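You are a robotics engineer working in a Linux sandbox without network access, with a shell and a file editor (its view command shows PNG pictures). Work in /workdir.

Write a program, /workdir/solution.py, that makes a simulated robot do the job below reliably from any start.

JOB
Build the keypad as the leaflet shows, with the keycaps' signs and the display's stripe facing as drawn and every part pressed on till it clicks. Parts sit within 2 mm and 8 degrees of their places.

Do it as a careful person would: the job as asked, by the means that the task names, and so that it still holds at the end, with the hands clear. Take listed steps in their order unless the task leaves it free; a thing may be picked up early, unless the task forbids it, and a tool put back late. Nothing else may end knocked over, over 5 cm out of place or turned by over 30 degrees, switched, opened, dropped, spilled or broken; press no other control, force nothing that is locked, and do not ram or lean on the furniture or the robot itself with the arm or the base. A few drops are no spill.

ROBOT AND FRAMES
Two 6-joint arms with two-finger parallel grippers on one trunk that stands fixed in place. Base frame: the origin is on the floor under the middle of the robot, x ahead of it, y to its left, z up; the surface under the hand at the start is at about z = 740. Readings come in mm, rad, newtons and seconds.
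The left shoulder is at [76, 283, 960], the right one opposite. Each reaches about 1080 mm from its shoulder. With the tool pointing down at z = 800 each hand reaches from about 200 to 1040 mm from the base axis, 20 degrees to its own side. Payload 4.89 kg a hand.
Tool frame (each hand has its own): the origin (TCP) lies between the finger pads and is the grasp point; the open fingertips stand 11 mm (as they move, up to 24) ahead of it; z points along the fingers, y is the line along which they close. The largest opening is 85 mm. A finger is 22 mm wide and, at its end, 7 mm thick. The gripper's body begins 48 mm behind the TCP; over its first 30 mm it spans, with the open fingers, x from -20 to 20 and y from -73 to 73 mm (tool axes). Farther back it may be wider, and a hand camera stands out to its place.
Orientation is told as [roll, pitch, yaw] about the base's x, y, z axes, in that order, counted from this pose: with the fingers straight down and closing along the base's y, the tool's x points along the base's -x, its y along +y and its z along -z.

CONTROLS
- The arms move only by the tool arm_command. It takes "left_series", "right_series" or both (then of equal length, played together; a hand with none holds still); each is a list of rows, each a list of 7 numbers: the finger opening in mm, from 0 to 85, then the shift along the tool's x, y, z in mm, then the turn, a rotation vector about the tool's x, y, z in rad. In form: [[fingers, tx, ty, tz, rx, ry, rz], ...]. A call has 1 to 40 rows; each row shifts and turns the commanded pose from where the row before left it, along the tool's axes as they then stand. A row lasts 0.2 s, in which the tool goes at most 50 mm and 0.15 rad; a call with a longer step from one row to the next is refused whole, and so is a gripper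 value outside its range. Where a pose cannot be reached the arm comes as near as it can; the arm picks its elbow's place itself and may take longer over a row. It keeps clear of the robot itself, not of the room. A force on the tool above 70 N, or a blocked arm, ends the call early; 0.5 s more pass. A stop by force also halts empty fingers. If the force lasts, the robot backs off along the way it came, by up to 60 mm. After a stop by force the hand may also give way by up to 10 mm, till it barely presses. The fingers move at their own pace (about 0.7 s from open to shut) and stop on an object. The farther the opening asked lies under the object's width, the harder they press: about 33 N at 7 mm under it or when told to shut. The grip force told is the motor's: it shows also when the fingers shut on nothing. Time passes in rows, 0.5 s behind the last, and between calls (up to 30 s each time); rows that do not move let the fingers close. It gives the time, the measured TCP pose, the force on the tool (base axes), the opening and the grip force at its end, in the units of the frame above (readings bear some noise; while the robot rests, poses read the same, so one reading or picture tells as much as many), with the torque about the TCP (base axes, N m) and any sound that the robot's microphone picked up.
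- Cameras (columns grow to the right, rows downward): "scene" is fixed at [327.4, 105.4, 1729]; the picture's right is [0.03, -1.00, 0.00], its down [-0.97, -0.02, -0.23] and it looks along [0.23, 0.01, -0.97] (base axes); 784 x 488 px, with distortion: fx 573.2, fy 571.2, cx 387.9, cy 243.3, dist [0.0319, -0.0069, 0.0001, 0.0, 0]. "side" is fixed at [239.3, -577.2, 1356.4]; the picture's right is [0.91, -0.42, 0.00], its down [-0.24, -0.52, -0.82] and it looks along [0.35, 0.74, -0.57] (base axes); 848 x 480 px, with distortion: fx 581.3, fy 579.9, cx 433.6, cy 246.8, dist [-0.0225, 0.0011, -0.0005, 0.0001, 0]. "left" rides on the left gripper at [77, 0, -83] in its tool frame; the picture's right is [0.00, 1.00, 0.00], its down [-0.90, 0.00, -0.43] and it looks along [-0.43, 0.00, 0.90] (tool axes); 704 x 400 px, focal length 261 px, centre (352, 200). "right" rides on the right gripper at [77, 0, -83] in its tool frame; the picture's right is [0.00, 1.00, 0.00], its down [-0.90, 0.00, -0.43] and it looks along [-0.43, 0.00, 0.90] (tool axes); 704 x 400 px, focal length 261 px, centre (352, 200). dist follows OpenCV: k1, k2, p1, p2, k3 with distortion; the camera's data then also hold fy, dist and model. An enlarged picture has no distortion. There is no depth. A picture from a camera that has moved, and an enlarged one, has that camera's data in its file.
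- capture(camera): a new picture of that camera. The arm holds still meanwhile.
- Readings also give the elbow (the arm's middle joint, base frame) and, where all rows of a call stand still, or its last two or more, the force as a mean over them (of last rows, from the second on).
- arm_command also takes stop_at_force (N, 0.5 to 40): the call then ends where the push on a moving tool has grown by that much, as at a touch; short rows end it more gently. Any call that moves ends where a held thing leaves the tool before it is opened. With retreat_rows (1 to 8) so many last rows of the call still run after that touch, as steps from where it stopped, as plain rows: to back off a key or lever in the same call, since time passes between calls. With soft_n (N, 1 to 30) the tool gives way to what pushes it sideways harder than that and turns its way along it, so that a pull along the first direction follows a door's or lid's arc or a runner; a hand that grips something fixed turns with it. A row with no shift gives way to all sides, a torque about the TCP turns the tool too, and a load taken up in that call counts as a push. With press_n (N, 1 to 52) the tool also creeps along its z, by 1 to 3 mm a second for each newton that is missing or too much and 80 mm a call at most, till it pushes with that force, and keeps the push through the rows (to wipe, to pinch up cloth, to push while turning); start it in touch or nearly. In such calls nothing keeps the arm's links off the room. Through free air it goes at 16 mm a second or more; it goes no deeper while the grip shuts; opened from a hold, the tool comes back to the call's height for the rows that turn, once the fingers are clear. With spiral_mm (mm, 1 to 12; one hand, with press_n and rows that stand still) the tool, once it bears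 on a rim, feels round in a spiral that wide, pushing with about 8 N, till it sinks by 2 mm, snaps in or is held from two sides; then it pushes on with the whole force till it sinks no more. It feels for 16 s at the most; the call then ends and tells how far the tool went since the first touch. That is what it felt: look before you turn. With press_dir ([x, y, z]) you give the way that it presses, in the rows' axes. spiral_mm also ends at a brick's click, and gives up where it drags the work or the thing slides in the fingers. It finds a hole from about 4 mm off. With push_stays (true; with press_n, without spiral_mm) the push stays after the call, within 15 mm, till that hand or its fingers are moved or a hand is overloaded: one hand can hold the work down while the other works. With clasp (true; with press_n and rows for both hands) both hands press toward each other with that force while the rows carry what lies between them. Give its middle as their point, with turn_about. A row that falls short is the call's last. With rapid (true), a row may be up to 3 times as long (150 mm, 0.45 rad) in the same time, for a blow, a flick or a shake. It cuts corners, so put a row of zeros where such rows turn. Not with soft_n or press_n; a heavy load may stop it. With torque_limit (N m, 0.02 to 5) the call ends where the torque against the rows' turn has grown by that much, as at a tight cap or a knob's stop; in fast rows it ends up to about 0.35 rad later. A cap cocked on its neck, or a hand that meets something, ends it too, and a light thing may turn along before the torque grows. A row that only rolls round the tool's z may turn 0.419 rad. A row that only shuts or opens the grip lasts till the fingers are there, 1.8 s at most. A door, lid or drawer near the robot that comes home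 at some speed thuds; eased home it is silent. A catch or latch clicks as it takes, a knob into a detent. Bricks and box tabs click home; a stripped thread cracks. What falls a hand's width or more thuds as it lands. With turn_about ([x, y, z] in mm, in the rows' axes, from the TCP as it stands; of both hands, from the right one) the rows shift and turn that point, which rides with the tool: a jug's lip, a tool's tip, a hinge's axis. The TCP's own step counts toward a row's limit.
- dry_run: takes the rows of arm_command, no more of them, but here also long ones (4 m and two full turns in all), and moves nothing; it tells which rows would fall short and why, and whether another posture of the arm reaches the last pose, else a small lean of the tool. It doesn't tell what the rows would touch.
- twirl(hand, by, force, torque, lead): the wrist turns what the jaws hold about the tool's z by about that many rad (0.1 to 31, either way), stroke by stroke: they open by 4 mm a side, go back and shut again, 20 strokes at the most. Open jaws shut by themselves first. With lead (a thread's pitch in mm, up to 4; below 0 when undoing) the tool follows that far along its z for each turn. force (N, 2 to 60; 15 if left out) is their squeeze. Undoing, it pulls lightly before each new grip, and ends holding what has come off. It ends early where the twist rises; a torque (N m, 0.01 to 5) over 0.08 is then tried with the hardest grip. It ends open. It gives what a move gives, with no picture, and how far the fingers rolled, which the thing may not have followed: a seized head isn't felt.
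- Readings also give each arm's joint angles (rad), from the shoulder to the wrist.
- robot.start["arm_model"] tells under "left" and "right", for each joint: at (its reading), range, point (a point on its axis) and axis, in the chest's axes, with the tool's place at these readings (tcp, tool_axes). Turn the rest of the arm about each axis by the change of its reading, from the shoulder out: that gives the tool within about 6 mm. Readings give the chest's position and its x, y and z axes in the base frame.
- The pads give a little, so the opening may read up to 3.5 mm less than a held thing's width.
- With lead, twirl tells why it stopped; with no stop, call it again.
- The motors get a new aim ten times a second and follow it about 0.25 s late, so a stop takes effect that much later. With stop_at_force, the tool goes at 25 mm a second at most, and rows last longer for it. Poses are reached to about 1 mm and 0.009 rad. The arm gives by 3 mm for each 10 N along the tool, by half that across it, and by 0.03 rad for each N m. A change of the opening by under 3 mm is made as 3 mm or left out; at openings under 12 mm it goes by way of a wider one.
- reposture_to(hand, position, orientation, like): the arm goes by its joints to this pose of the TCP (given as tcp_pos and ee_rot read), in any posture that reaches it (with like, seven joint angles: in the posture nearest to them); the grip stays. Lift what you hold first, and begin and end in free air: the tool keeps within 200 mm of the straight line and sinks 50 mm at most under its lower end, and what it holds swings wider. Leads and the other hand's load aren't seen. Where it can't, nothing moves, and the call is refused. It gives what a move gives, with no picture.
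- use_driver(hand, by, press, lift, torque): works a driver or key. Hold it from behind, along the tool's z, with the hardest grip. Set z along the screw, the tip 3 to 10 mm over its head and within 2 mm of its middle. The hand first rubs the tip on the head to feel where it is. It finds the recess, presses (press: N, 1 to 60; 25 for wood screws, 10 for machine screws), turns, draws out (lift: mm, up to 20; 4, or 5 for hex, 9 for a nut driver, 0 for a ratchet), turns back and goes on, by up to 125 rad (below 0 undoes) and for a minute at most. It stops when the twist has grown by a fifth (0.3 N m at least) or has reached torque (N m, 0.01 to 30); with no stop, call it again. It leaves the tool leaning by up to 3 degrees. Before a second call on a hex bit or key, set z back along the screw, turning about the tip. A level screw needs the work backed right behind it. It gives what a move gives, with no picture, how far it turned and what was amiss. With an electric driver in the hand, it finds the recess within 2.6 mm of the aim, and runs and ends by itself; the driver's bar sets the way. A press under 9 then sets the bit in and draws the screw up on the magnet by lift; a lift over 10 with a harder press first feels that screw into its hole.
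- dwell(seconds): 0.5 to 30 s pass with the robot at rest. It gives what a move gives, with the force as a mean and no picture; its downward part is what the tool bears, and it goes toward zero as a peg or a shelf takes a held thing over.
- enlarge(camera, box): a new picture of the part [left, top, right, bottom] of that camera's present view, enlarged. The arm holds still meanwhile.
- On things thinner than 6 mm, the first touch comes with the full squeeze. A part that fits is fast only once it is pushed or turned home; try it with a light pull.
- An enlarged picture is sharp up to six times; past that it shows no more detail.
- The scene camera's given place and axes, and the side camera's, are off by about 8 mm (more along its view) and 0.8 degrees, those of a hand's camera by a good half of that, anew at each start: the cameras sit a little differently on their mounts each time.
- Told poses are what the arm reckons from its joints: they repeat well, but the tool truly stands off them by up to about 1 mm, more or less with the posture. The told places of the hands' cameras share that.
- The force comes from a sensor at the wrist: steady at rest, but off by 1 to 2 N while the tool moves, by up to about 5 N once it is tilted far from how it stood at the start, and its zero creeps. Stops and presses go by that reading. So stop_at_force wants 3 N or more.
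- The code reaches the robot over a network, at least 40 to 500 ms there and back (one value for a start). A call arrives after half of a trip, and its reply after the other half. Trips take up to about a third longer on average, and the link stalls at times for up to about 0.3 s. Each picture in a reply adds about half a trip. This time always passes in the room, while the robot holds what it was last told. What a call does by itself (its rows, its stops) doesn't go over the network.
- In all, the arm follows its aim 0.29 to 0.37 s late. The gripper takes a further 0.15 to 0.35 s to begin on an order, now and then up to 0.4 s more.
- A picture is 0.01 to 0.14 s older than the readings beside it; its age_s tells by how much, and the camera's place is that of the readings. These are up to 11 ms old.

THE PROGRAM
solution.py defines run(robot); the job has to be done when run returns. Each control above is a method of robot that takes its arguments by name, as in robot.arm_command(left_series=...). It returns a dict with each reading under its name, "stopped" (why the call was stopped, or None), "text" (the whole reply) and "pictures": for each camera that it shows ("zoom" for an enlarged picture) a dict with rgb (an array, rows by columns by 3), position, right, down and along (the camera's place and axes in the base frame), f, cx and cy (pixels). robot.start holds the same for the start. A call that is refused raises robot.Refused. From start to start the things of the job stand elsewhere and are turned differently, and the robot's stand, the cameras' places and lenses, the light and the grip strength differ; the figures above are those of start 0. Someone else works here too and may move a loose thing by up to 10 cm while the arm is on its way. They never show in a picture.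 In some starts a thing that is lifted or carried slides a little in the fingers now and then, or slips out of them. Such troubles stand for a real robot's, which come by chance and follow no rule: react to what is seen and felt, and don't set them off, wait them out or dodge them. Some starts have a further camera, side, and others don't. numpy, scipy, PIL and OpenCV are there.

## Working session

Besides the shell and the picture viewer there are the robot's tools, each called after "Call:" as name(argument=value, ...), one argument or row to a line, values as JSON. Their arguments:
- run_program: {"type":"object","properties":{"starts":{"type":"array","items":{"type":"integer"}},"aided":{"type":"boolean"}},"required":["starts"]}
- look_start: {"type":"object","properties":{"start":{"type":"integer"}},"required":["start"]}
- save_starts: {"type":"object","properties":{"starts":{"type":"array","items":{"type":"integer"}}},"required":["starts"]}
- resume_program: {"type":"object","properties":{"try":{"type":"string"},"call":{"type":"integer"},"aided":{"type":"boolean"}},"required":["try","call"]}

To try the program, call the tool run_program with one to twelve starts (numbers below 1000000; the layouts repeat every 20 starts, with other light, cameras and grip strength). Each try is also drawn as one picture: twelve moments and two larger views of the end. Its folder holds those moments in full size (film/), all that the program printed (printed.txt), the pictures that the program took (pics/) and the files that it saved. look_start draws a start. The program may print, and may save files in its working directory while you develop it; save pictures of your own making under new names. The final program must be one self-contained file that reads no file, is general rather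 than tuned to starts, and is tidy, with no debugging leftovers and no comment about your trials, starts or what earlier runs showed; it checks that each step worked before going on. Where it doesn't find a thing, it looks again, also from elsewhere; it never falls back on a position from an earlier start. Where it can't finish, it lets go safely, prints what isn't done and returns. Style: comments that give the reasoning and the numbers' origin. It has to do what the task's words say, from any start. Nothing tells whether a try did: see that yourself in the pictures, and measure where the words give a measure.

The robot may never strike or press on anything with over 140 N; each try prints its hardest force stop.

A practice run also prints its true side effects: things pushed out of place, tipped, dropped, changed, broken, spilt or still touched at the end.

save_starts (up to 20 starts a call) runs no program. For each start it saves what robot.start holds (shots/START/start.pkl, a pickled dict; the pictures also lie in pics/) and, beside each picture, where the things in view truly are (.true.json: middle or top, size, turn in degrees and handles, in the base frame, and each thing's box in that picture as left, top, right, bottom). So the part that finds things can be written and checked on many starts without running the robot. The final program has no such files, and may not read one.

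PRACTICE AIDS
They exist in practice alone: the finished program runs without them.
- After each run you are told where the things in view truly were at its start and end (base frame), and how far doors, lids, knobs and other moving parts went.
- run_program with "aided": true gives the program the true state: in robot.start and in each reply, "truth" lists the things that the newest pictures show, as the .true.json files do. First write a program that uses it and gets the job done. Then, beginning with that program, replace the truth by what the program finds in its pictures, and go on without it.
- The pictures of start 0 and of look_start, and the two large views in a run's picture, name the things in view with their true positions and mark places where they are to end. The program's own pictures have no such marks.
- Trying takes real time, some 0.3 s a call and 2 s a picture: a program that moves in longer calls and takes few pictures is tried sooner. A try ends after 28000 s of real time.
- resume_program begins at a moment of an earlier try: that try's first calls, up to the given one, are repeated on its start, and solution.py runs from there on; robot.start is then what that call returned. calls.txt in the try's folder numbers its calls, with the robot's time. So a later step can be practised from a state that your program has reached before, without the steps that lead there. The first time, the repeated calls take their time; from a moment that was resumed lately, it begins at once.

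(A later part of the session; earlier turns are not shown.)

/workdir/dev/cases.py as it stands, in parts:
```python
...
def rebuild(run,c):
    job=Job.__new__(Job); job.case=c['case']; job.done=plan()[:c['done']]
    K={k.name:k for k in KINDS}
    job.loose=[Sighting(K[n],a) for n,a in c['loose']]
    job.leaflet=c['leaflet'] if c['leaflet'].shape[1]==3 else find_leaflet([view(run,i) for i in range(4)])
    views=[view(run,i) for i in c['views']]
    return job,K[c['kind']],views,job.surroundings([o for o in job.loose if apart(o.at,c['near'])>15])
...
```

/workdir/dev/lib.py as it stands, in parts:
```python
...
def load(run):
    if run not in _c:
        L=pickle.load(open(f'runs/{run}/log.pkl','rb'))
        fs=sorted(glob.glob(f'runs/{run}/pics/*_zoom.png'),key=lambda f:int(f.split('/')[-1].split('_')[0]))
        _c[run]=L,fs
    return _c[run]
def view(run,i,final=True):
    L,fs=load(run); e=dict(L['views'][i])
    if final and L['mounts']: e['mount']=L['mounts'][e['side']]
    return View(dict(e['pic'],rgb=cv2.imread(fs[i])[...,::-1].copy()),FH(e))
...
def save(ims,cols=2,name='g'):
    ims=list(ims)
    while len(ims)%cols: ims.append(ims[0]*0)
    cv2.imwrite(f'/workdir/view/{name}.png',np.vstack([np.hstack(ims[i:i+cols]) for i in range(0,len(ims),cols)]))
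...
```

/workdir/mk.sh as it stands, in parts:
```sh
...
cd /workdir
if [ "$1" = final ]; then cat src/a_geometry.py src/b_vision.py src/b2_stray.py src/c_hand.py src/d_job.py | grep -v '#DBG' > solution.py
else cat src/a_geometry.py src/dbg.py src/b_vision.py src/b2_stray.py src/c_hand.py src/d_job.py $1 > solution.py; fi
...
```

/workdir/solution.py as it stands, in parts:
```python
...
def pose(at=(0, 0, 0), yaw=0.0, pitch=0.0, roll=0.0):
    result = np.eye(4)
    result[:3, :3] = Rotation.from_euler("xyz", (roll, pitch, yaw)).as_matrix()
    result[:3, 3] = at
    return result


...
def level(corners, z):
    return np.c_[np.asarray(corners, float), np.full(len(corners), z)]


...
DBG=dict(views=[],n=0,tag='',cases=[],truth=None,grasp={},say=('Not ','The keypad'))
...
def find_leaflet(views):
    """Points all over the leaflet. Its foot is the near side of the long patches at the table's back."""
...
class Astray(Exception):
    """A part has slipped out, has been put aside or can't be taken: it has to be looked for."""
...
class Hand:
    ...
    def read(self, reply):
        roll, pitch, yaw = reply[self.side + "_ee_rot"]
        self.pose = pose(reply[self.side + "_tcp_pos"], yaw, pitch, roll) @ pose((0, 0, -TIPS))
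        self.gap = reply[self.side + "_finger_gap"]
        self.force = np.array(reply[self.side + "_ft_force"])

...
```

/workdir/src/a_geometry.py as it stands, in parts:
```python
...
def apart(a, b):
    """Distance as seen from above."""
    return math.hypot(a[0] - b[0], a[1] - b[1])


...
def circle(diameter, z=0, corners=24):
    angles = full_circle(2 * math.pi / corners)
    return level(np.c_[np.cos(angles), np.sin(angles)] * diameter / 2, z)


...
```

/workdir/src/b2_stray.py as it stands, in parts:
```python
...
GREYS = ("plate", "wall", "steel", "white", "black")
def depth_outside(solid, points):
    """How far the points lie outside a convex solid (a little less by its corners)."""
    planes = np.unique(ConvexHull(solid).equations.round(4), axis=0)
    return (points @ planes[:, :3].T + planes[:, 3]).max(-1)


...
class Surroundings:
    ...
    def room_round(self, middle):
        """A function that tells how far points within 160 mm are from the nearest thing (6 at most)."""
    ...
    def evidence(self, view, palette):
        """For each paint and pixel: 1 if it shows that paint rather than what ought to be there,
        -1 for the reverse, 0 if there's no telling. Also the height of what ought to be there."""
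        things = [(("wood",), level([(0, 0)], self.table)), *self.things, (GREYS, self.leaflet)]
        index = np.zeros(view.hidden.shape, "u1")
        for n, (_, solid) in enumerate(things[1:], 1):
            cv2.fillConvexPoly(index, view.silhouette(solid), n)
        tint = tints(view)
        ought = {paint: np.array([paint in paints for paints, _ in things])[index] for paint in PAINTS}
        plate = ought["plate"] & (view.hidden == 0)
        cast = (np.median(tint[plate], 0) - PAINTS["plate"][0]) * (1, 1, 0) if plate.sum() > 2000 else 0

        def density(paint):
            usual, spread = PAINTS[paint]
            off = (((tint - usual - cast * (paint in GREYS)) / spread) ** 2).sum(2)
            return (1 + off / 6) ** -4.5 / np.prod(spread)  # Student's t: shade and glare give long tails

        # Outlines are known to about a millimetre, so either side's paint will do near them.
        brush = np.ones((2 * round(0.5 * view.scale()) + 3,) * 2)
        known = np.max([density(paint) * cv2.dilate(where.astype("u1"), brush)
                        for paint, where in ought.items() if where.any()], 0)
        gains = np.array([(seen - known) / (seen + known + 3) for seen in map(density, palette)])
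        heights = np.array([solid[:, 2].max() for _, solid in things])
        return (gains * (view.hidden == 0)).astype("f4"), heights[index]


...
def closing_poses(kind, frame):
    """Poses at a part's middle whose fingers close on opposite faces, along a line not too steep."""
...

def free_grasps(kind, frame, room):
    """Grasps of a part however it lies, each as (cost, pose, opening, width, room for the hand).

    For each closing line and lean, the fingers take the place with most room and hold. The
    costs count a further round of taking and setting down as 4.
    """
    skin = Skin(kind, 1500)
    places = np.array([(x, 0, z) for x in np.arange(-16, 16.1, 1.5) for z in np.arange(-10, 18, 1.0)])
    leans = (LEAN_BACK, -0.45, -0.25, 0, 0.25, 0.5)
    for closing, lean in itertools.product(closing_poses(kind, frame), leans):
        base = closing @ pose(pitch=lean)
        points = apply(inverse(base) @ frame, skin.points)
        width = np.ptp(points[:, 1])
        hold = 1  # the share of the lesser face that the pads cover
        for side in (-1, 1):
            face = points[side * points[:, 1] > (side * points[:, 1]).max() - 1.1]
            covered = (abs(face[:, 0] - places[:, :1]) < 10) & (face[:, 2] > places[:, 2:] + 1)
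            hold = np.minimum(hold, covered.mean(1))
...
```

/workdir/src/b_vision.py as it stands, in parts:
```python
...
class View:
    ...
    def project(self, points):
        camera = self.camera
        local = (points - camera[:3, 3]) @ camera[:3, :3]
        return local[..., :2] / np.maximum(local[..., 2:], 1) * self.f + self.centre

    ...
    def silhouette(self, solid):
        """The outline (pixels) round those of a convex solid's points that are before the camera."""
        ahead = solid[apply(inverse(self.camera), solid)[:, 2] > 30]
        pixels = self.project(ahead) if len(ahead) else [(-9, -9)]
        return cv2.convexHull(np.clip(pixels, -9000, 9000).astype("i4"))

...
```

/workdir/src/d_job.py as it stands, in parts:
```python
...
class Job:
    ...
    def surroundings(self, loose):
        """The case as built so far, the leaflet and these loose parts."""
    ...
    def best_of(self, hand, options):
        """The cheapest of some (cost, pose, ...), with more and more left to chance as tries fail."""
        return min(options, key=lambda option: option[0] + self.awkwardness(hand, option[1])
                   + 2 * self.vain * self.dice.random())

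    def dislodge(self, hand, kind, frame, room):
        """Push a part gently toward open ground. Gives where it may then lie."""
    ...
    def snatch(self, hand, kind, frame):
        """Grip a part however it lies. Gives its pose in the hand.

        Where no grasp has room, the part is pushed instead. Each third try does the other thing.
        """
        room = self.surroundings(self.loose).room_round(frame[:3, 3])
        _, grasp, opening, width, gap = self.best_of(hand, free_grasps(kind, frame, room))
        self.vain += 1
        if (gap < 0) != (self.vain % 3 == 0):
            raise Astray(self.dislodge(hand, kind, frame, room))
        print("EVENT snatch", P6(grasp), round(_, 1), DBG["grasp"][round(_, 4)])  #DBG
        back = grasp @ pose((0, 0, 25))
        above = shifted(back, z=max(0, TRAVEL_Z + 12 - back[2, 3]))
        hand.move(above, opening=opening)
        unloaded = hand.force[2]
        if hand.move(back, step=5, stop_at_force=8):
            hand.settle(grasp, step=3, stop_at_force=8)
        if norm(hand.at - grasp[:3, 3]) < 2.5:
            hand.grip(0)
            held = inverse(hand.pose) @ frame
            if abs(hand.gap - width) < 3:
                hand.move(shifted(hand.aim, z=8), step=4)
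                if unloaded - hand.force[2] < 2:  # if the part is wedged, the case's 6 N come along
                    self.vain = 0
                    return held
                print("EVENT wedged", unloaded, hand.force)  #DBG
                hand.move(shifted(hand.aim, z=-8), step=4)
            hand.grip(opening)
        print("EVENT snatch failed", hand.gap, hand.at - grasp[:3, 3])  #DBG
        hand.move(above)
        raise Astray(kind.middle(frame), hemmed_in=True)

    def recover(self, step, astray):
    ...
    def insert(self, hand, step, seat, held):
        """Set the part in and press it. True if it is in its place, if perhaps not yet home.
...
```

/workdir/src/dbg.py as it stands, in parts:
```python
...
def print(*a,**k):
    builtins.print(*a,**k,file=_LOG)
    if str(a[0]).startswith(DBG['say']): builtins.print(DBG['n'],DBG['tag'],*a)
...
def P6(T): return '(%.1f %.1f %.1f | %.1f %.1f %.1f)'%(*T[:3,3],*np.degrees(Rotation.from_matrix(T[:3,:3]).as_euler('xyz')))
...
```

Call:
run_program(
  starts=[17,10,16,4],
)

```text
start 17: the program ran to its end; ended at 1419 s after 675 calls; force stops 0; side effects: none; picture: runs/038_start17/film.png
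truly, at the start (base frame, mm): keypad case middle [457.0, 156.0, 756.0], turned 78.0 degrees; key switch middle [573.0, 278.0, 748.0], turned -141.0 degrees; key switch middle [656.0, 194.0, 748.0], turned 133.0 degrees; key switch middle [707.0, 50.0, 748.0], turned -101.0 degrees; key switch middle [353.0, 6.0, 748.0], turned 54.0 degrees; key switch middle [593.0, 209.0, 748.0], turned -36.0 degrees; key switch middle [533.0, 285.0, 748.0], turned -39.0 degrees; key switch middle [613.0, -15.0, 748.0], turned 175.0 degrees; key switch middle [693.0, 121.0, 748.0], turned 155.0 degrees; red keycap middle [411.0, -230.0, 745.0], turned 107.0 degrees; yellow keycap middle [563.0, -390.0, 745.0], turned -97.0 degrees; white keycap middle [617.0, -165.0, 745.0], turned -120.0 degrees; purple keycap middle [408.0, -128.0, 745.0], turned 59.0 degrees; blue keycap middle [604.0, -74.0, 745.0], turned -41.0 degrees; orange keycap middle [556.0, -237.0, 745.0], turned -44.0 degrees; green keycap middle [495.0, -295.0, 745.0], turned 85.0 degrees
truly, at the end (base frame, mm): keypad case middle [384.0, 208.0, 756.0], turned 78.0 degrees; key switch middle [760.0, 144.0, 747.0], turned -160.0 degrees; key switch middle [417.0, 187.0, 763.0], turned -12.0 degrees; key switch middle [395.0, 220.0, 763.0], turned -12.0 degrees; key switch middle [384.0, 167.0, 763.0], turned 78.0 degrees; key switch middle [411.0, 161.0, 763.0], turned -102.0 degrees; key switch middle [400.0, 246.0, 763.0], turned 78.0 degrees; key switch middle [389.0, 193.0, 763.0], turned -101.0 degrees; key switch middle [422.0, 214.0, 763.0], turned -102.0 degrees; red keycap middle [411.0, -230.0, 745.0], turned 107.0 degrees; yellow keycap middle [563.0, -390.0, 745.0], turned -97.0 degrees; white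 keycap middle [617.0, -165.0, 745.0], turned -120.0 degrees; purple keycap middle [408.0, -128.0, 745.0], turned 59.0 degrees; blue keycap middle [604.0, -74.0, 745.0], turned -41.0 degrees; orange keycap middle [556.0, -237.0, 745.0], turned -44.0 degrees; green keycap middle [495.0, -295.0, 745.0], turned 85.0 degrees
673 switch 8 Not done: switch 8, display, red keycap, yellow keycap, white keycap, purple keycap, blue keycap, orange keycap, green keycap, black keycap, left knob, right knob. Stopped at the first of these: it is nowhere to be seen.
675 switch 8 The keypad: end

start 10: the program ran to its end; ended at 841 s after 428 calls; force stops 0; side effects: none; picture: runs/038_start10/film.png
truly, at the start (base frame, mm): keypad case middle [544.0, -89.0, 756.0], turned -92.0 degrees; key switch middle [703.0, -49.0, 748.0], turned -111.0 degrees; key switch middle [441.0, 231.0, 748.0], turned -20.0 degrees; key switch middle [555.0, 67.0, 748.0], turned 164.0 degrees; key switch middle [514.0, -201.0, 748.0], turned -27.0 degrees; key switch middle [454.0, -47.0, 748.0], turned 112.0 degrees; key switch middle [694.0, 124.0, 748.0], turned 48.0 degrees; key switch middle [493.0, 120.0, 748.0], turned 176.0 degrees; key switch middle [446.0, -189.0, 748.0], turned 87.0 degrees; red keycap middle [537.0, -374.0, 745.0], turned 13.0 degrees; yellow keycap middle [451.0, -94.0, 745.0], turned 138.0 degrees; white keycap middle [484.0, -338.0, 745.0], turned -13.0 degrees; purple keycap middle [642.0, -169.0, 745.0], turned 39.0 degrees; blue keycap middle [637.0, -22.0, 745.0], turned 92.0 degrees; orange keycap middle [436.0, -404.0, 745.0], turned 46.0 degrees; green keycap middle [505.0, 21.0, 745.0], turned 19.0 degrees
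truly, at the end (base frame, mm): keypad case middle [544.0, -89.0, 756.0], turned -92.0 degrees; key switch middle [534.0, -129.0, 763.0], turned -2.0 degrees; key switch middle [507.0, -101.0, 763.0], turned -92.0 degrees; key switch middle [510.0, -47.0, 763.0], turned 88.0 degrees; key switch middle [536.0, -76.0, 763.0], turned 87.0 degrees; key switch middle [537.0, -49.0, 763.0], turned 178.0 degrees; key switch middle [508.0, -74.0, 763.0], turned -2.0 degrees; key switch middle [735.0, -74.0, 747.0], turned 153.0 degrees; key switch middle [535.0, -102.0, 763.0], turned 177.0 degrees; red keycap middle [537.0, -374.0, 745.0], turned 13.0 degrees; yellow keycap middle [451.0, -94.0, 745.0], turned 138.0 degrees; white keycap middle [484.0, -338.0, 745.0], turned -13.0 degrees; purple keycap middle [642.0, -169.0, 745.0], turned 39.0 degrees; blue keycap middle [637.0, -22.0, 745.0], turned 92.0 degrees; orange keycap middle [436.0, -404.0, 745.0], turned 46.0 degrees; green keycap middle [505.0, 21.0, 745.0], turned 19.0 degrees
426 switch 8 Not done: switch 8, display, red keycap, yellow keycap, white keycap, purple keycap, blue keycap, orange keycap, green keycap, black keycap, left knob, right knob. Stopped at the first of these: it is nowhere to be seen.
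428 switch 8 The keypad: end

start 16: the program ran to its end; ended at 1185 s after 782 calls; force stops 0; side effects: none; picture: runs/038_start16/film.png
truly, at the start (base frame, mm): keypad case middle [441.0, 100.0, 756.0], turned 105.0 degrees; key switch middle [548.0, 84.0, 748.0], turned -24.0 degrees; key switch middle [659.0, 165.0, 748.0], turned -20.0 degrees; key switch middle [352.0, -40.0, 748.0], turned 95.0 degrees; key switch middle [431.0, -96.0, 748.0], turned 131.0 degrees; key switch middle [549.0, 31.0, 748.0], turned -167.0 degrees; key switch middle [520.0, 278.0, 748.0], turned -71.0 degrees; key switch middle [419.0, 231.0, 748.0], turned 17.0 degrees; key switch middle [620.0, 146.0, 748.0], turned -5.0 degrees; red keycap middle [484.0, -135.0, 745.0], turned 84.0 degrees; yellow keycap middle [575.0, -115.0, 745.0], turned 146.0 degrees; white keycap middle [681.0, 20.0, 745.0], turned 130.0 degrees; purple keycap middle [603.0, 21.0, 745.0], turned -57.0 degrees; blue keycap middle [475.0, -349.0, 745.0], turned 93.0 degrees; orange keycap middle [694.0, -128.0, 745.0], turned 115.0 degrees; green keycap middle [588.0, -352.0, 745.0], turned 67.0 degrees
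truly, at the end (base frame, mm): keypad case middle [441.0, 100.0, 756.0], turned 105.0 degrees; key switch middle [472.0, 122.0, 763.0], turned 105.0 degrees; key switch middle [465.0, 148.0, 763.0], turned -75.0 degrees; key switch middle [452.0, 89.0, 763.0], turned -165.0 degrees; key switch middle [445.0, 115.0, 763.0], turned -165.0 degrees; key switch middle [459.0, 63.0, 763.0], turned -76.0 degrees; key switch middle [479.0, 96.0, 763.0], turned -165.0 degrees; key switch middle [438.0, 141.0, 763.0], turned -74.0 degrees; key switch middle [486.0, 70.0, 763.0], turned -75.0 degrees; red keycap middle [459.0, 63.0, 771.0], turned -74.0 degrees; yellow keycap middle [452.0, 89.0, 771.0], turned 105.0 degrees; white keycap middle [445.0, 115.0, 771.0], turned -165.0 degrees; purple keycap middle [438.0, 141.0, 771.0], turned 105.0 degrees; blue keycap middle [486.0, 70.0, 771.0], turned 105.0 degrees; orange keycap middle [479.0, 96.0, 771.0], turned 105.0 degrees; green keycap middle [472.0, 122.0, 771.0], turned 105.0 degrees
780 right knob The keypad is built.
782 right knob The keypad: end

start 4: the program ran to its end; ended at 2138 s after 1118 calls; force stops 0; side effects: none; picture: runs/038_start4/film.png
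truly, at the start (base frame, mm): keypad case middle [534.0, 0.0, 756.0], turned -83.0 degrees; key switch middle [629.0, 146.0, 748.0], turned -105.0 degrees; key switch middle [406.0, 178.0, 748.0], turned 170.0 degrees; key switch middle [664.0, 231.0, 748.0], turned 91.0 degrees; key switch middle [388.0, -25.0, 748.0], turned -153.0 degrees; key switch middle [625.0, 341.0, 748.0], turned 117.0 degrees; key switch middle [653.0, 11.0, 748.0], turned -6.0 degrees; key switch middle [403.0, 96.0, 748.0], turned 162.0 degrees; key switch middle [661.0, 94.0, 748.0], turned -18.0 degrees; red keycap middle [659.0, -69.0, 745.0], turned 157.0 degrees; yellow keycap middle [564.0, -240.0, 745.0], turned 153.0 degrees; white keycap middle [520.0, -198.0, 745.0], turned -39.0 degrees; purple keycap middle [600.0, -138.0, 745.0], turned -91.0 degrees; blue keycap middle [455.0, -115.0, 745.0], turned -58.0 degrees; orange keycap middle [549.0, -321.0, 745.0], turned -93.0 degrees; green keycap middle [607.0, -300.0, 745.0], turned -52.0 degrees
truly, at the end (base frame, mm): keypad case middle [534.0, 0.0, 756.0], turned -84.0 degrees; key switch middle [493.0, 36.0, 763.0], turned -174.0 degrees; key switch middle [496.0, 9.0, 763.0], turned 96.0 degrees; key switch middle [499.0, -18.0, 763.0], turned 6.0 degrees; key switch middle [524.0, 12.0, 763.0], turned -84.0 degrees; key switch middle [502.0, -44.0, 763.0], turned -174.0 degrees; key switch middle [521.0, 39.0, 763.0], turned 97.0 degrees; key switch middle [530.0, -41.0, 763.0], turned 97.0 degrees; key switch middle [527.0, -14.0, 763.0], turned -83.0 degrees; red keycap middle [521.0, 39.0, 771.0], turned -173.0 degrees; yellow keycap middle [524.0, 12.0, 771.0], turned -83.0 degrees; white keycap middle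 [527.0, -14.0, 771.0], turned -84.0 degrees; purple keycap middle [530.0, -41.0, 771.0], turned -84.0 degrees; blue keycap middle [493.0, 36.0, 771.0], turned -83.0 degrees; orange keycap middle [496.0, 9.0, 771.0], turned -84.0 degrees; green keycap middle [499.0, -18.0, 771.0], turned -84.0 degrees
1116 right knob The keypad is built.
1118 right knob The keypad: end
```

```bash
cd /workdir; for r in 17 10; do echo == $r; grep -n "^EVENT\|^leaflet\|^suspects" runs/038_start$r/log.txt | grep -v "EVENT rival" | cut -c1-200 | head -40; done; python3 - <<'E'
import sys
sys.path.insert(0,'/workdir/dev')
from cases import *
for run,true in (('038_start17',(760,144,747)),('038_start10',(735,-74,747))):
    L,_=load(run); ims=[]
    c=min(L['cases'],key=lambda c:apart(c['near'],true)-1e-3*c['views'][0])
    job,kind,views,around=rebuild(run,c); print(c['near'])
    for v in views:
        im=v.rgb[...,::-1].copy()
        cv2.polylines(im,[v.silhouette(job.leaflet)],True,(0,255,0),1)
        cv2.circle(im,tuple(v.project(np.array(true,float)).astype(int).tolist()),25,(0,0,255),1)
        ims.append(cv2.resize(im,(704,400)))
    save(ims,2,'leaf'+run[9:])
E
```

```text
== 17
58:leaflet [[ 749.41 -152.67  740.  ]
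176:EVENT lost [497.43 273.96 790.3 ]
185:suspects [(0.52, array([516. , 280. , 747.6]))]
196:EVENT examined [516.  280.  747.6] (516.9 279.9 747.1 | 0.3 -0.3 -24.7) 0.94 0.61
244:EVENT lost inject 753.2381052757779 157.57033760003986
250:suspects [(0.64, array([732. , 140. , 747.6]))]
261:EVENT examined [732.  140.  747.6] (733.5 138.6 745.9 | 179.8 51.9 102.5) 0.85 0.74
262:EVENT push (714.6 148.9 753.0 | 0.0 0.0 -15.0) (741.6 141.6 753.0 | 0.0 0.0 -15.0) 7.7
271:suspects [(0.7, array([736. , 136. , 747.6]))]
282:EVENT examined [736.  136.  747.6] (736.4 136.7 746.1 | -179.8 52.2 104.3) 0.87 0.73
283:EVENT push (715.1 136.1 753.2 | 0.0 0.0 15.0) (742.2 143.4 753.2 | 0.0 0.0 15.0) 14.4
292:suspects [(0.47, array([744. , 140. , 747.6]))]
329:EVENT examined [744.  140.  747.6] (746.7 139.4 746.2 | 179.7 52.0 101.0) 0.83 0.5
330:EVENT snatch (745.6 138.7 746.8 | 38.9 -11.2 2.4) 71.5 [-14.32   0.     8.    -1.     1.     0.22  -5.28  -9.28   4.5 ]
338:EVENT snatch failed 19.9 [0.37 1.23 2.81]
344:suspects [(0.51, array([744. , 144. , 747.6]))]
381:EVENT examined [744.  144.  747.6] (746.6 141.1 745.9 | -179.4 51.6 102.7) 0.84 0.52
382:EVENT push (726.2 136.1 753.0 | 0.0 0.0 0.0) (754.2 136.1 753.0 | 0.0 0.0 0.0) 121.5
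391:suspects []
401:EVENT examined [760.73 141.35 747.6 ] (757.2 147.2 763.0 | -80.1 69.7 -77.4) 0.21 -0.14
414:suspects [(-0.04, array([352. , 204. , 770.2]))]
429:EVENT examined [352.  204.  770.2] (354.8 212.9 768.4 | -48.0 -52.1 -80.0) 0.19 -0.31
439:EVENT examined [760.73 141.35 747.6 ] (756.5 145.7 762.7 | -155.4 -62.2 -74.3) 0.2 -0.15
452:suspects [(0.46, array([692. , 120. , 747.6])), (0.36, array([656. , 196. , 747.6])), (0.36, array([580. , 132. , 747.6])), (0.35, array([588. ,  60. , 747.6])), (0.13, array([ 616. , -164. ,  747
464:EVENT examined [692.  120.  747.6] (692.7 120.3 746.8 | -0.0 0.1 -25.1) 0.92 0.68
509:EVENT lost inject 752.3928183192512 89.08205706561571
515:suspects [(0.49, array([740. ,  88. , 747.6]))]
548:EVENT examined [740.   88.  747.6] (741.5 87.8 746.7 | 0.0 0.4 -4.7) 0.76 0.63
549:EVENT snatch (737.5 88.1 742.7 | 0.0 0.0 -4.7) 0.1 [ 0.   -0.43  0.   -4.   -4.    0.63  3.1  -2.39 10.  ]
555:EVENT put down (640.0 100.0 739.6 | 0.0 -0.4 -90.0) 3.5 3.5
568:suspects [(0.62, array([640. ,  96. , 747.6]))]
578:EVENT examined [640.   96.  747.6] (640.1 96.2 746.8 | -0.1 -0.0 0.3) 0.95 -0.22
588:EVENT examined [640.31  96.4  747.6 ] (640.0 96.0 746.6 | -0.8 0.3 0.3) 0.91 -0.24
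601:suspects [(0.65, array([640. ,  96. , 747.6])), (0.06, array([352. , 204. , 770.2])), (0.04, array([576. , 140. , 747.6])), (-0.29, array([416. , 188. , 770.2]))]
613:EVENT examined [640.   96.  747.6] (640.1 96.1 746.8 | -0.3 -0.3 0.3) 0.92 -0.0
627:EVENT examined [352.  204.  770.2] (355.3 214.8 766.3 | -72.8 -6.0 -32.3) 0.15 -0.28
642:EVENT examined [576.  140.  747.6] (580.4 130.4 749.9 | -166.4 1.5 -58.2) 0 0
656:EVENT examined [416.  188.  770.2] (411.2 160.7 761.7 | 0.3 0.0 -11.9) 0.92 -0.5
667:EVENT examined [640.31  96.4  747.6 ] (640.0 96.1 746.9 | -0.3 0.2 0.1) 0.89 -0.01
680:suspects [(0.7, array([588. ,  56. , 747.6])), (0.65, array([640. ,  96. , 747.6])), (0.62, array([576. , 144. , 747.6])), (0.47, array([692. , 120. , 747.6])), (0.29, array([ 616. , -164. ,  747.
== 10
50:leaflet [[ 738.6  -300.49  740.  ]
225:EVENT lost inject 734.635530404574 -87.4008237782719
232:suspects [(0.63, array([712. , -68. , 747.6]))]
269:EVENT examined [712.  -68.  747.6] (711.5 -66.8 746.5 | 179.9 -53.2 82.8) 0.65 0.66
270:EVENT push (690.7 -61.3 751.6 | 0.0 0.0 -15.0) (717.8 -68.5 751.6 | 0.0 0.0 -15.0) 1.2
279:suspects [(0.05, array([ 680. , -104. ,  747.6]))]
294:EVENT examined [ 680.  -104.   747.6] (681.6 -113.2 749.2 | -179.3 0.9 88.8) 0 0
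305:EVENT examined [738.32 -74.03 747.6 ] (734.4 -73.8 746.1 | -118.4 -2.5 -29.5) 0.63 -0.03
318:suspects []
330:EVENT examined [738.32 -74.03 747.6 ] (734.3 -73.9 746.5 | -119.3 0.2 -26.0) 0.66 -0.03
343:suspects [(0.61, array([ 684. , -112. ,  747.6])), (0.25, array([ 572. , -204. ,  747.6])), (0.16, array([692. , 124. , 747.6])), (0.08, array([ 484. , -340. ,  747.6])), (-0.11, array([ 536. , -3
359:EVENT examined [ 684.  -112.   747.6] (681.9 -113.0 749.1 | -178.7 8.0 -90.3) 0 0
393:EVENT examined [ 572.  -204.   747.6] (570.9 -204.4 749.8 | 1.3 -3.6 19.3) 0 0
427:EVENT examined [692.  124.  747.6] (693.2 124.1 748.5 | -0.3 -0.1 137.8) 0.87 0.5
497:EVENT survey
507:EVENT close look knob [ 529.98 -315.76]
511:EVENT close look knob [ 405.71 -170.76]
514:EVENT close look display [680.46 -99.04]
517:EVENT close look purple keycap [ 641.34 -168.89]
520:EVENT close look blue keycap [637.45 -23.52]
523:EVENT close look black keycap [ 569.96 -204.87]
526:EVENT close look red keycap [ 535.85 -373.55]
529:EVENT close look green keycap [505.51  18.88]
532:EVENT close look white keycap [ 483.83 -339.06]
535:EVENT close look yellow keycap [451.21 -94.87]
538:EVENT close look orange keycap [ 435.13 -403.65]
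548:suspects []
562:EVENT examined [543.28 -88.94 770.2 ] (536.0 -75.3 762.3 | 0.5 0.6 87.0) 0.81 -0.38
575:suspects []
590:EVENT examined [543.28 -88.94 770.2 ] (534.8 -102.3 762.5 | -0.5 0.5 177.3) 0.83 -0.37
603:suspects [(0.44, array([ 684. , -112. ,  747.6])), (0.43, array([ 572. , -204. ,  747.6])), (0.29, array([ 484. , -340. ,  747.6])), (0.05, array([ 536. , -372. ,  747.6]))]
619:EVENT examined [ 684.  -112.   747.6] (681.7 -113.1 749.3 | 175.4 0.7 178.7) 0 0
653:EVENT examined [ 572.  -204.   747.6] (571.6 -203.9 750.1 | 0.9 14.4 19.1) 0 0
676:EVENT examined [ 484.  -340.   747.6] (483.3 -338.0 750.5 | -3.0 -3.6 -13.1) 0 0
695:EVENT examined [ 536.  -372.   747.6] (535.2 -372.2 746.8 | -69.1 -8.5 101.2) 0 0
709:EVENT examined [543.28 -88.94 770.2 ] (535.7 -75.1 762.5 | 0.3 1.1 -3.2) 0.81 -0.37
[760.73 141.35 747.6 ]
[738.32 -74.03 747.6 ]
```

View /workdir/view/leaf10.png

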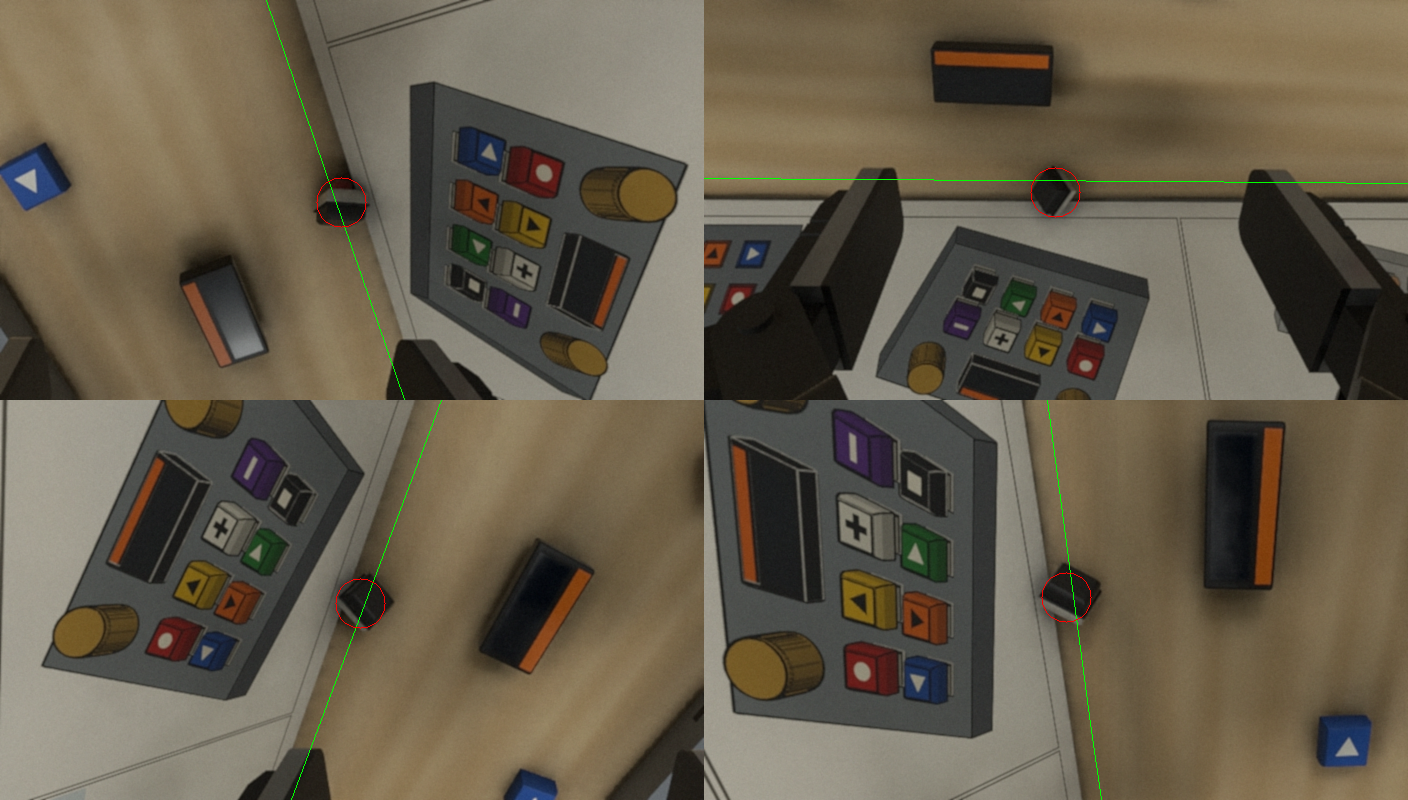

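```bash
cd /workdir && python3 - <<'E'
import sys
sys.path.insert(0,'/workdir/dev')
from cases import *
run='038_start17'
L,_=load(run); ims=[]
c=[c for c in L['cases'] if apart(c['near'],(640,96))<2][0]
job,kind,views,around=rebuild(run,c); print(c['near'],[(n,a) for n,a in c['loose'] if apart(a,(640,96))<90], P6(c['case']))
for v in views:
    im=v.rgb[...,::-1].copy()
    cv2.polylines(im,[v.silhouette(job.leaflet)],True,(0,255,0),1)
    g,h=around.evidence(v,['white','black','red'])
    ims.append(cv2.resize(im,(528,300)))
    ims.append(cv2.resize((127+127*g.transpose(1,2,0)).astype('u1'),(528,300)))
save(ims,4,'g')
E
for r in 16 4; do echo == $r; grep -n "^EVENT\|^leaflet" runs/038_start$r/log.txt | grep -v "EVENT rival" | cut -c1-160 | head -50; done
```

```text
[640.   96.  747.6] [('display', array([577.02, 144.58])), ('black keycap', array([587.76,  56.87])), ('switch', array([640.06,  96.16])), ('switch', array([692.71, 119.82]))] (384.3 208.1 759.2 | 0.0 0.0 78.2)
== 16
50:leaflet [[ 739.81 -309.85  740.  ]
161:EVENT lost inject 728.3608995260824 29.094360021615614
200:EVENT examined [696.  144.  748.1] (695.3 145.6 747.6 | 0.2 -0.5 -64.2) 0.87 0.28
201:EVENT snatch (695.7 145.8 743.6 | -0.5 0.0 25.8) 0.0 [ 0.    0.17  0.    0.5  -4.    0.72  3.16 -2.47 10.  ]
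208:EVENT put down (640.0 80.0 740.1 | 0.0 0.1 -90.0) 3.2 3.2
232:EVENT examined [640.   80.  748.1] (639.0 80.5 747.6 | 0.5 0.3 -89.5) 0.94 0.62
410:EVENT lost inject 729.4984789892732 -4.582258464636993
427:EVENT examined [700.    0.  748.1] (693.1 -3.8 747.2 | -0.5 -0.1 -164.9) 0.85 0.78
432:EVENT take failed
439:EVENT take failed
455:EVENT examined [704.    0.  748.1] (693.2 -3.7 747.1 | -0.0 0.1 -164.9) 0.83 0.75
456:EVENT snatch (693.0 -3.0 745.9 | 0.1 -14.3 -74.9) 0.2 [-14.32 -14.36   0.    -1.    -1.     0.62   2.44  -1.96  10.  ]
462:EVENT put down (640.0 80.0 740.1 | 0.0 -14.3 -90.0) 5.6 5.6
486:EVENT examined [648.   80.  748.1] (639.4 79.1 747.3 | 0.8 0.1 -179.7) 0.91 0.76
537:EVENT lost inject 727.2978935549137 60.56332346373944
555:EVENT examined [704.   72.  748.7] (705.1 72.4 745.4 | 0.0 -0.3 15.8) 0.97 0.86
556:EVENT snatch (705.5 72.5 742.4 | 0.0 0.0 15.8) 0.3 [ 0.    0.32  0.    0.5  -3.    0.61  2.25 -1.14 10.  ]
562:EVENT put down (640.0 80.0 740.1 | 0.0 0.5 -90.0) 2.4 2.3
586:EVENT examined [640.   80.  748.1] (639.5 80.1 745.3 | 0.1 -0.7 -90.4) 0.96 0.87
667:EVENT lost inject 732.1047595163401 -81.73793665524065
700:EVENT examined [ 712.  -100.   748.7] (715.3 -99.1 749.1 | 116.2 88.0 -160.3) 0.71 0.62
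701:EVENT snatch (715.8 -99.2 747.1 | -0.9 0.0 -6.5) 9.6 [ 0.    0.    8.    0.5  -2.    0.55  2.34 -6.22  4.5 ]
708:EVENT put down (640.0 -100.0 740.7 | 0.0 0.0 -90.0) 7.8 7.8
744:EVENT examined [ 640.  -100.   748.7] (639.9 -100.1 748.8 | -162.8 88.2 -162.8) 0.73 0.61
745:EVENT snatch (643.9 -100.1 745.8 | 0.5 0.0 -180.0) 1.5 [ 0.   65.    1.4  -4.   -3.    0.6   4.91 -0.05 10.  ]
751:EVENT put down (620.0 -100.0 740.7 | -0.0 65.0 -90.0) 5.9 10.5
775:EVENT examined [ 620.  -108.   748.7] (619.9 -106.8 745.5 | -1.1 -0.1 -90.4) 0.72 0.78
947:EVENT lost inject 732.936363751103 -106.35654085112785
964:EVENT examined [712.  -80.  748.7] (711.9 -78.6 745.7 | -0.0 -0.5 44.2) 0.83 0.84
965:EVENT snatch (711.2 -79.2 745.4 | -0.0 -14.3 44.2) 3.0 [-14.32 -13.83   0.    -1.     0.     0.33   1.85  -1.33  10.  ]
973:EVENT put down (640.0 -80.0 740.7 | -0.0 -13.7 -90.0) 5.1 5.1
997:EVENT examined [640.  -80.  748.7] (640.2 -81.4 745.6 | 0.7 -0.3 -89.6) 0.79 0.81
1097:EVENT final [1.   1.   0.96 0.79 1.   0.98 0.98 0.96 0.77 0.68 0.68]
== 4
50:leaflet [[ 705.48 -199.39  740.  ]
230:EVENT lost [455.81  84.52 789.6 ]
272:EVENT examined [436.  132.  747.8] (436.1 132.1 747.8 | 1.0 0.6 -128.3) 0.77 0.52
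315:EVENT lost [556.9  69.6 789.9]
335:EVENT examined [588.  120.  747.8] (588.6 119.8 747.5 | 0.3 -0.7 -37.4) 0.95 0.54
381:EVENT lost [625.3  340.41 789.7 ]
398:EVENT examined [608.  372.  747.8] (608.6 373.3 746.4 | -119.0 0.2 -153.4) 0.89 0.6
399:EVENT snatch (609.2 372.1 746.9 | -0.2 -25.8 116.7) 3.9 [-25.78  65.     1.47  -1.     1.     0.38   2.24   0.33  10.  ]
405:EVENT put down (620.0 360.0 739.8 | -0.0 65.0 -90.0) 7.2 11.0
451:EVENT examined [620.  352.  747.8] (620.0 352.9 747.6 | 0.2 -0.6 -90.1) 0.85 0.43
495:EVENT lost [547.55 144.46 790.5 ]
512:EVENT examined [552.  172.  747.8] (541.9 168.7 747.1 | -0.1 0.0 175.5) 0.8 0.71
560:EVENT lost inject 714.3006963119022 61.28103536040729
578:EVENT examined [704.   88.  747.8] (705.3 87.1 744.7 | 178.0 -0.1 -0.7) 0.81 0.94
579:EVENT snatch (704.4 87.3 747.6 | -2.2 -25.8 0.2) 8.2 [-25.78  62.33   4.     0.5    3.     0.19   2.34   0.79  10.  ]
587:EVENT put down (640.0 100.0 739.8 | -0.0 62.5 90.0) 8.2 10.4
611:EVENT examined [640.   96.  747.8] (640.0 96.8 748.5 | -92.5 0.3 178.3) 0.85 0.68
612:EVENT snatch (639.9 92.8 745.5 | -0.3 0.0 88.3) 1.6 [ 0.   65.    1.44 -4.   -3.    0.61  5.61 -0.12 10.  ]
619:EVENT put down (640.0 100.0 739.8 | 0.0 65.0 90.0) 6.2 11.4
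643:EVENT examined [640.  108.  747.8] (640.2 107.4 745.3 | 0.3 -0.2 -90.2) 0.92 0.88
691:EVENT lost inject 715.4411227774723 94.98505014212924
709:EVENT examined [700.   96.  747.8] (698.5 94.5 744.8 | -178.4 -0.4 -35.0) 0.9 1.0
710:EVENT snatch (697.8 94.9 747.7 | 1.8 -25.8 -35.8) 8.0 [-25.78  62.64   4.     0.5    3.     0.19   2.51   0.83  10.  ]
716:EVENT put down (640.0 100.0 739.8 | -0.0 62.7 90.0) 7.8 10.0
740:EVENT examined [640.   96.  747.8] (640.1 97.1 748.6 | -92.6 0.4 -177.9) 0.88 0.73
741:EVENT snatch (640.3 93.1 745.6 | -0.4 0.0 92.1) 1.6 [ 0.   65.    1.44 -4.   -3.    0.61  5.68 -0.12 10.  ]
747:EVENT put down (640.0 100.0 739.8 | 0.0 65.0 90.0) 5.6 11.0
771:EVENT examined [640.  104.  747.8] (640.3 105.8 745.3 | -2.8 -0.5 -90.6) 0.79 0.94
818:EVENT lost inject 711.7557641434688 -13.931557483518958
835:EVENT examined [684.  -12.  747.9] (685.6 -10.1 745.2 | -1.2 -0.7 -1.8) 0.81 0.92
836:EVENT snatch (686.1 -10.1 742.2 | -1.2 0.0 -1.8) 0.7 [ 0.    0.72  0.    0.5  -3.    0.6   1.87 -1.06 10.  ]
844:EVENT put down (640.0 -100.0 739.9 | 0.0 0.3 -90.0) 2.6 2.3
871:EVENT examined [ 640.  -100.   747.9] (639.6 -100.0 744.9 | 0.1 0.5 0.1) 0.82 0.95
946:EVENT lost [681.34  -1.44 790.  ]
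963:EVENT examined [692.    0.  747.9] (691.9 -1.7 744.5 | -176.9 -0.1 30.4) 0.82 0.91
964:EVENT snatch (691.4 -0.9 747.4 | 0.2 -25.8 -59.7) 7.8 [-25.78  59.15   4.     0.5    3.     0.2    2.31   0.33  10.  ]
971:EVENT put down (640.0 0.0 739.9 | 0.0 59.2 90.0) 8.3 10.6
998:EVENT examined [640.    0.  747.9] (640.2 -2.9 748.7 | 91.1 0.6 -0.9) 0.84 0.65
999:EVENT snatch (640.2 -6.9 745.7 | 0.6 0.0 89.1) 1.5 [ 0.   65.    1.37 -4.   -3.    0.6   5.56  0.03 10.  ]
1005:EVENT put down (480.0 -140.0 739.9 | -0.0 65.0 -90.0) 5.6 10.3
1029:EVENT examined [ 480.  -148.   747.9] (480.4 -146.8 744.9 | -0.2 -0.4 -179.2) 0.92 0.87
1076:EVENT lost inject 706.1692373086439 -179.03504175359814
1093:EVENT examined [ 684.  -192.   747.9] (683.3 -190.6 744.6 | 177.6 0.3 -6.8) 0.79 0.94
1094:EVENT snatch (683.2 -191.3 749.0 | 0.4 -35.0 83.0) 8.0 [-35.    50.58   4.     2.     4.     0.18   2.23  -0.5   10.  ]
1100:EVENT put down (500.0 -200.0 739.9 | 0.0 50.7 -90.0) 9.6 9.5
1124:EVENT examined [ 500.  -196.   747.9] (499.8 -195.7 747.8 | 118.3 -88.8 153.3) 0.89 0.71
1125:EVENT snatch (499.8 -191.7 744.8 | 1.1 0.0 -88.4) 1.5 [ 0.   65.    1.34 -4.   -3.    0.6   4.53  0.08 10.  ]
1131:EVENT put down (500.0 -200.0 739.9 | -0.0 65.0 -90.0) 6.0 10.7
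1155:EVENT examined [ 500.  -208.   747.9] (499.1 -207.6 745.0 | -1.0 0.2 -89.2) 0.95 0.94
1201:EVENT lost inject 716.1923147784379 117.18568040529686
```

View /workdir/view/g.png

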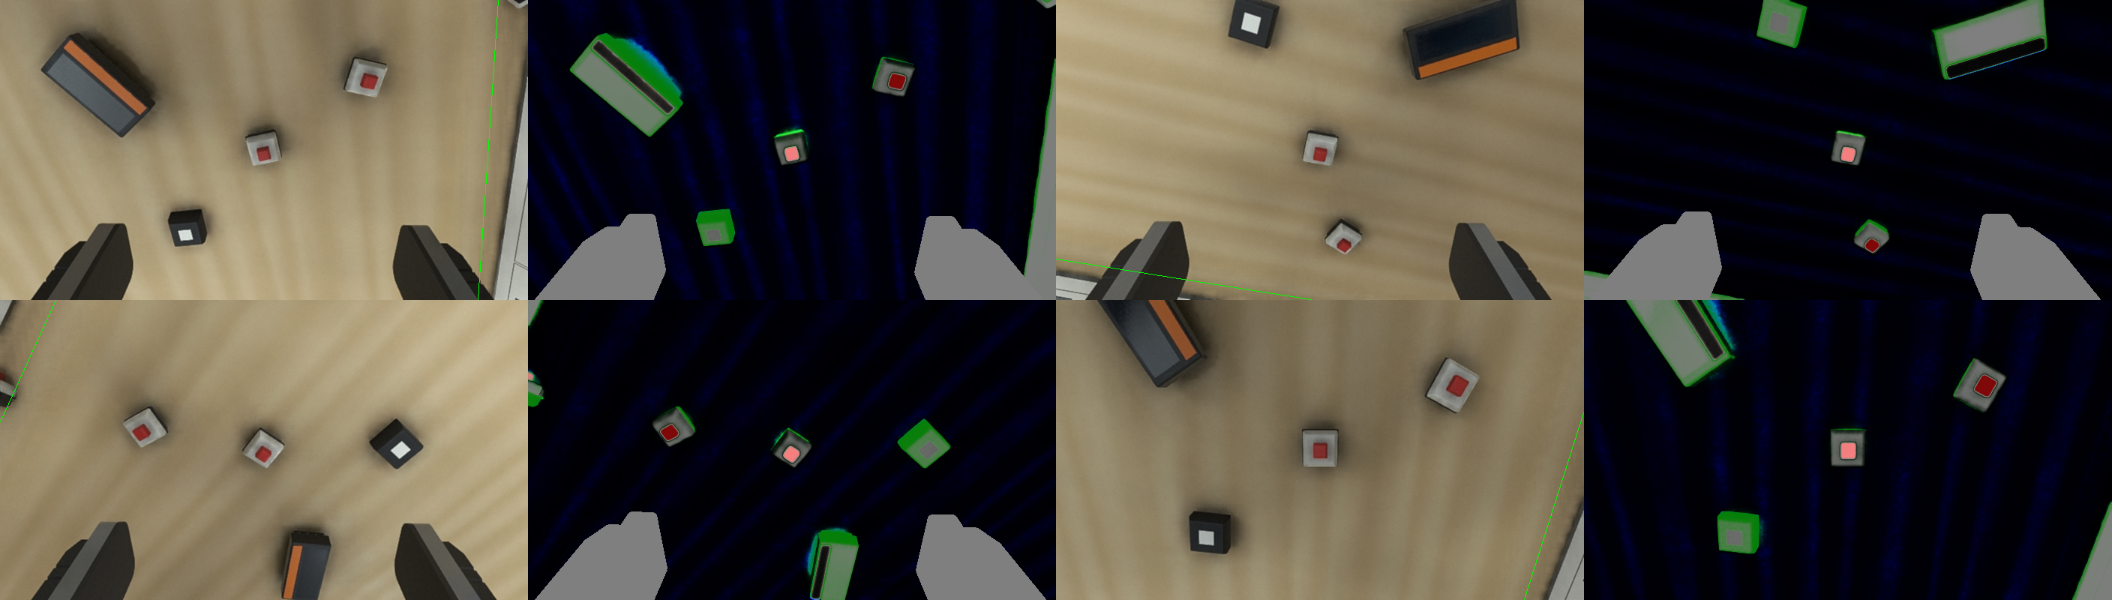

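```bash
cd /workdir && python3 - <<'E'
p='src/b2_stray.py'; s=open(p).read()
old='''        things = [(("wood",), level([(0, 0)], self.table)), *self.things, (GREYS, self.leaflet)]
'''
new='''        things = [(("wood",), level([(0, 0)], self.table)), *self.things, (("white", "black"), self.leaflet)]
'''
assert old in s; s=s.replace(old,new)
old='''def free_grasps(kind, frame, room):
    """Grasps of a part however it lies, each as (cost, pose, opening, width, room for the hand).

    For each closing line and lean,'''
new='''def free_grasps(kind, frame, closings, room):
    """Grasps of a part however it lies, each as (cost, pose, opening, width, room for the hand).

    For each closing pose and lean,'''
assert old in s; s=s.replace(old,new)
old="itertools.product(closing_poses(kind, frame), leans)"
assert old in s; s=s.replace(old,"itertools.product(closings, leans)")
open(p,'w').write(s)
p='src/d_job.py'; s=open(p).read()
old=s[s.index('        Where no grasp has room, the part is pushed'):s.index('            raise Astray(self.dislodge(')]
new='''        Where no grasp has room, the part is pushed instead. Each third try does the other thing.
        Just before the leaflet the hand fits only side on, and a push would shift the leaflet.
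        There the fingers may close across the part's corners, which turns it square to them.
        """
        middle = kind.middle(frame)
        room = self.surroundings(self.loose).room_round(middle)
        grasps = list(free_grasps(kind, frame, closing_poses(kind, frame), room))
        cornered = depth_outside(self.leaflet, middle) < 50
        if cornered:
            side_on = [pose(middle, yaw) for yaw in (-0.4, 0, 0.4)]
            grasps += [(cost + 9, *rest) for cost, *rest in free_grasps(kind, frame, side_on, room)]
        _, grasp, opening, width, gap = self.best_of(hand, grasps)
        self.vain += 1
        if not cornered and (gap < 0) != (self.vain % 3 == 0):
'''
s=s.replace(old,new)
s=s.replace('''round(_, 1), DBG["grasp"][round(_, 4)])  #DBG''','''round(_, 1), DBG["grasp"].get(round(_, 4), "askew"), round(width, 1), round(gap, 1))  #DBG''')
old="        raise Astray(kind.middle(frame), hemmed_in=True)\n"
assert old in s; s=s.replace(old,"        raise Astray(middle, hemmed_in=True)\n")
open(p,'w').write(s)
E
./mk.sh
cat > dev/leaf3.py <<'E'
import sys
sys.path.insert(0,'/workdir/dev')
from cases import *
import solution
solution.print=lambda *a,**k:None
# later surveys against the first
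for r in sorted(glob.glob('runs/03[2-4]_*')+glob.glob('runs/02[4-7]_*')+['runs/037_start4','runs/037_start16','runs/038_start10','runs/038_start17']):
    run=r.split('/')[-1]
    try: L,_=load(run)
    except Exception: continue
    V=L['views']; idx=[i for i,e in enumerate(V) if abs(e['pose'][2,3]-1056)<3 and e['gap']>80]
    groups=[idx[i:i+4] for i in range(0,len(idx),4) if idx[i:i+4]==list(range(idx[i],idx[i]+4))][:4]
    if len(groups)<2: continue
    out=[find_leaflet([view(run,i) for i in g])[[0,22],:2].ravel() for g in groups]
    print(run,out[0].round(),*[(o-out[0]).round() for o in out[1:]],flush=True)
E
OMP_NUM_THREADS=1 timeout 500 python3 dev/leaf3.py
```

```text
024_start27 [ 734. -209.  775.  219.] [-0. -0.  0. -0.] [-1.  0. -0.  0.]
024_start8 [ 868. -214.  812.  212.] [-2.  1.  0.  1.]
032_start112 [ 821. -160.  822.  270.] [0. 1. 0. 1.] [ 1.  3. -0.  3.] [ 0. -1.  1. -1.]
032_start116 [ 742. -308.  724.  121.] [-1. -4.  1. -4.]
032_start128 [ 869. -214.  809.  212.] [-9. 68. -8. 68.]
034_start152 [ 822. -161.  822.  269.] [0. 2. 1. 2.] [ 1.  6. -1.  6.]
034_start161 [758.  -4. 767. 425.] [-0.  3.  2.  3.]
037_start16 [ 740. -310.  724.  120.] [-0. -2.  1. -2.] [ 0. -6.  1. -6.]
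037_start4 [ 706. -199.  720.  230.] [ 2. -2.  0. -2.] [-0.  0.  2.  0.]
038_start10 [ 739. -300.  731.  129.] [ 8. -2.  9. -2.] [11. -4.  7. -4.] [ 9. -0.  8. -0.]
038_start17 [ 749. -153.  755.  277.] [ 6. -2. 21. -2.] [ 5.  3. 20.  3.] [ 5. -1. 18. -1.]
```

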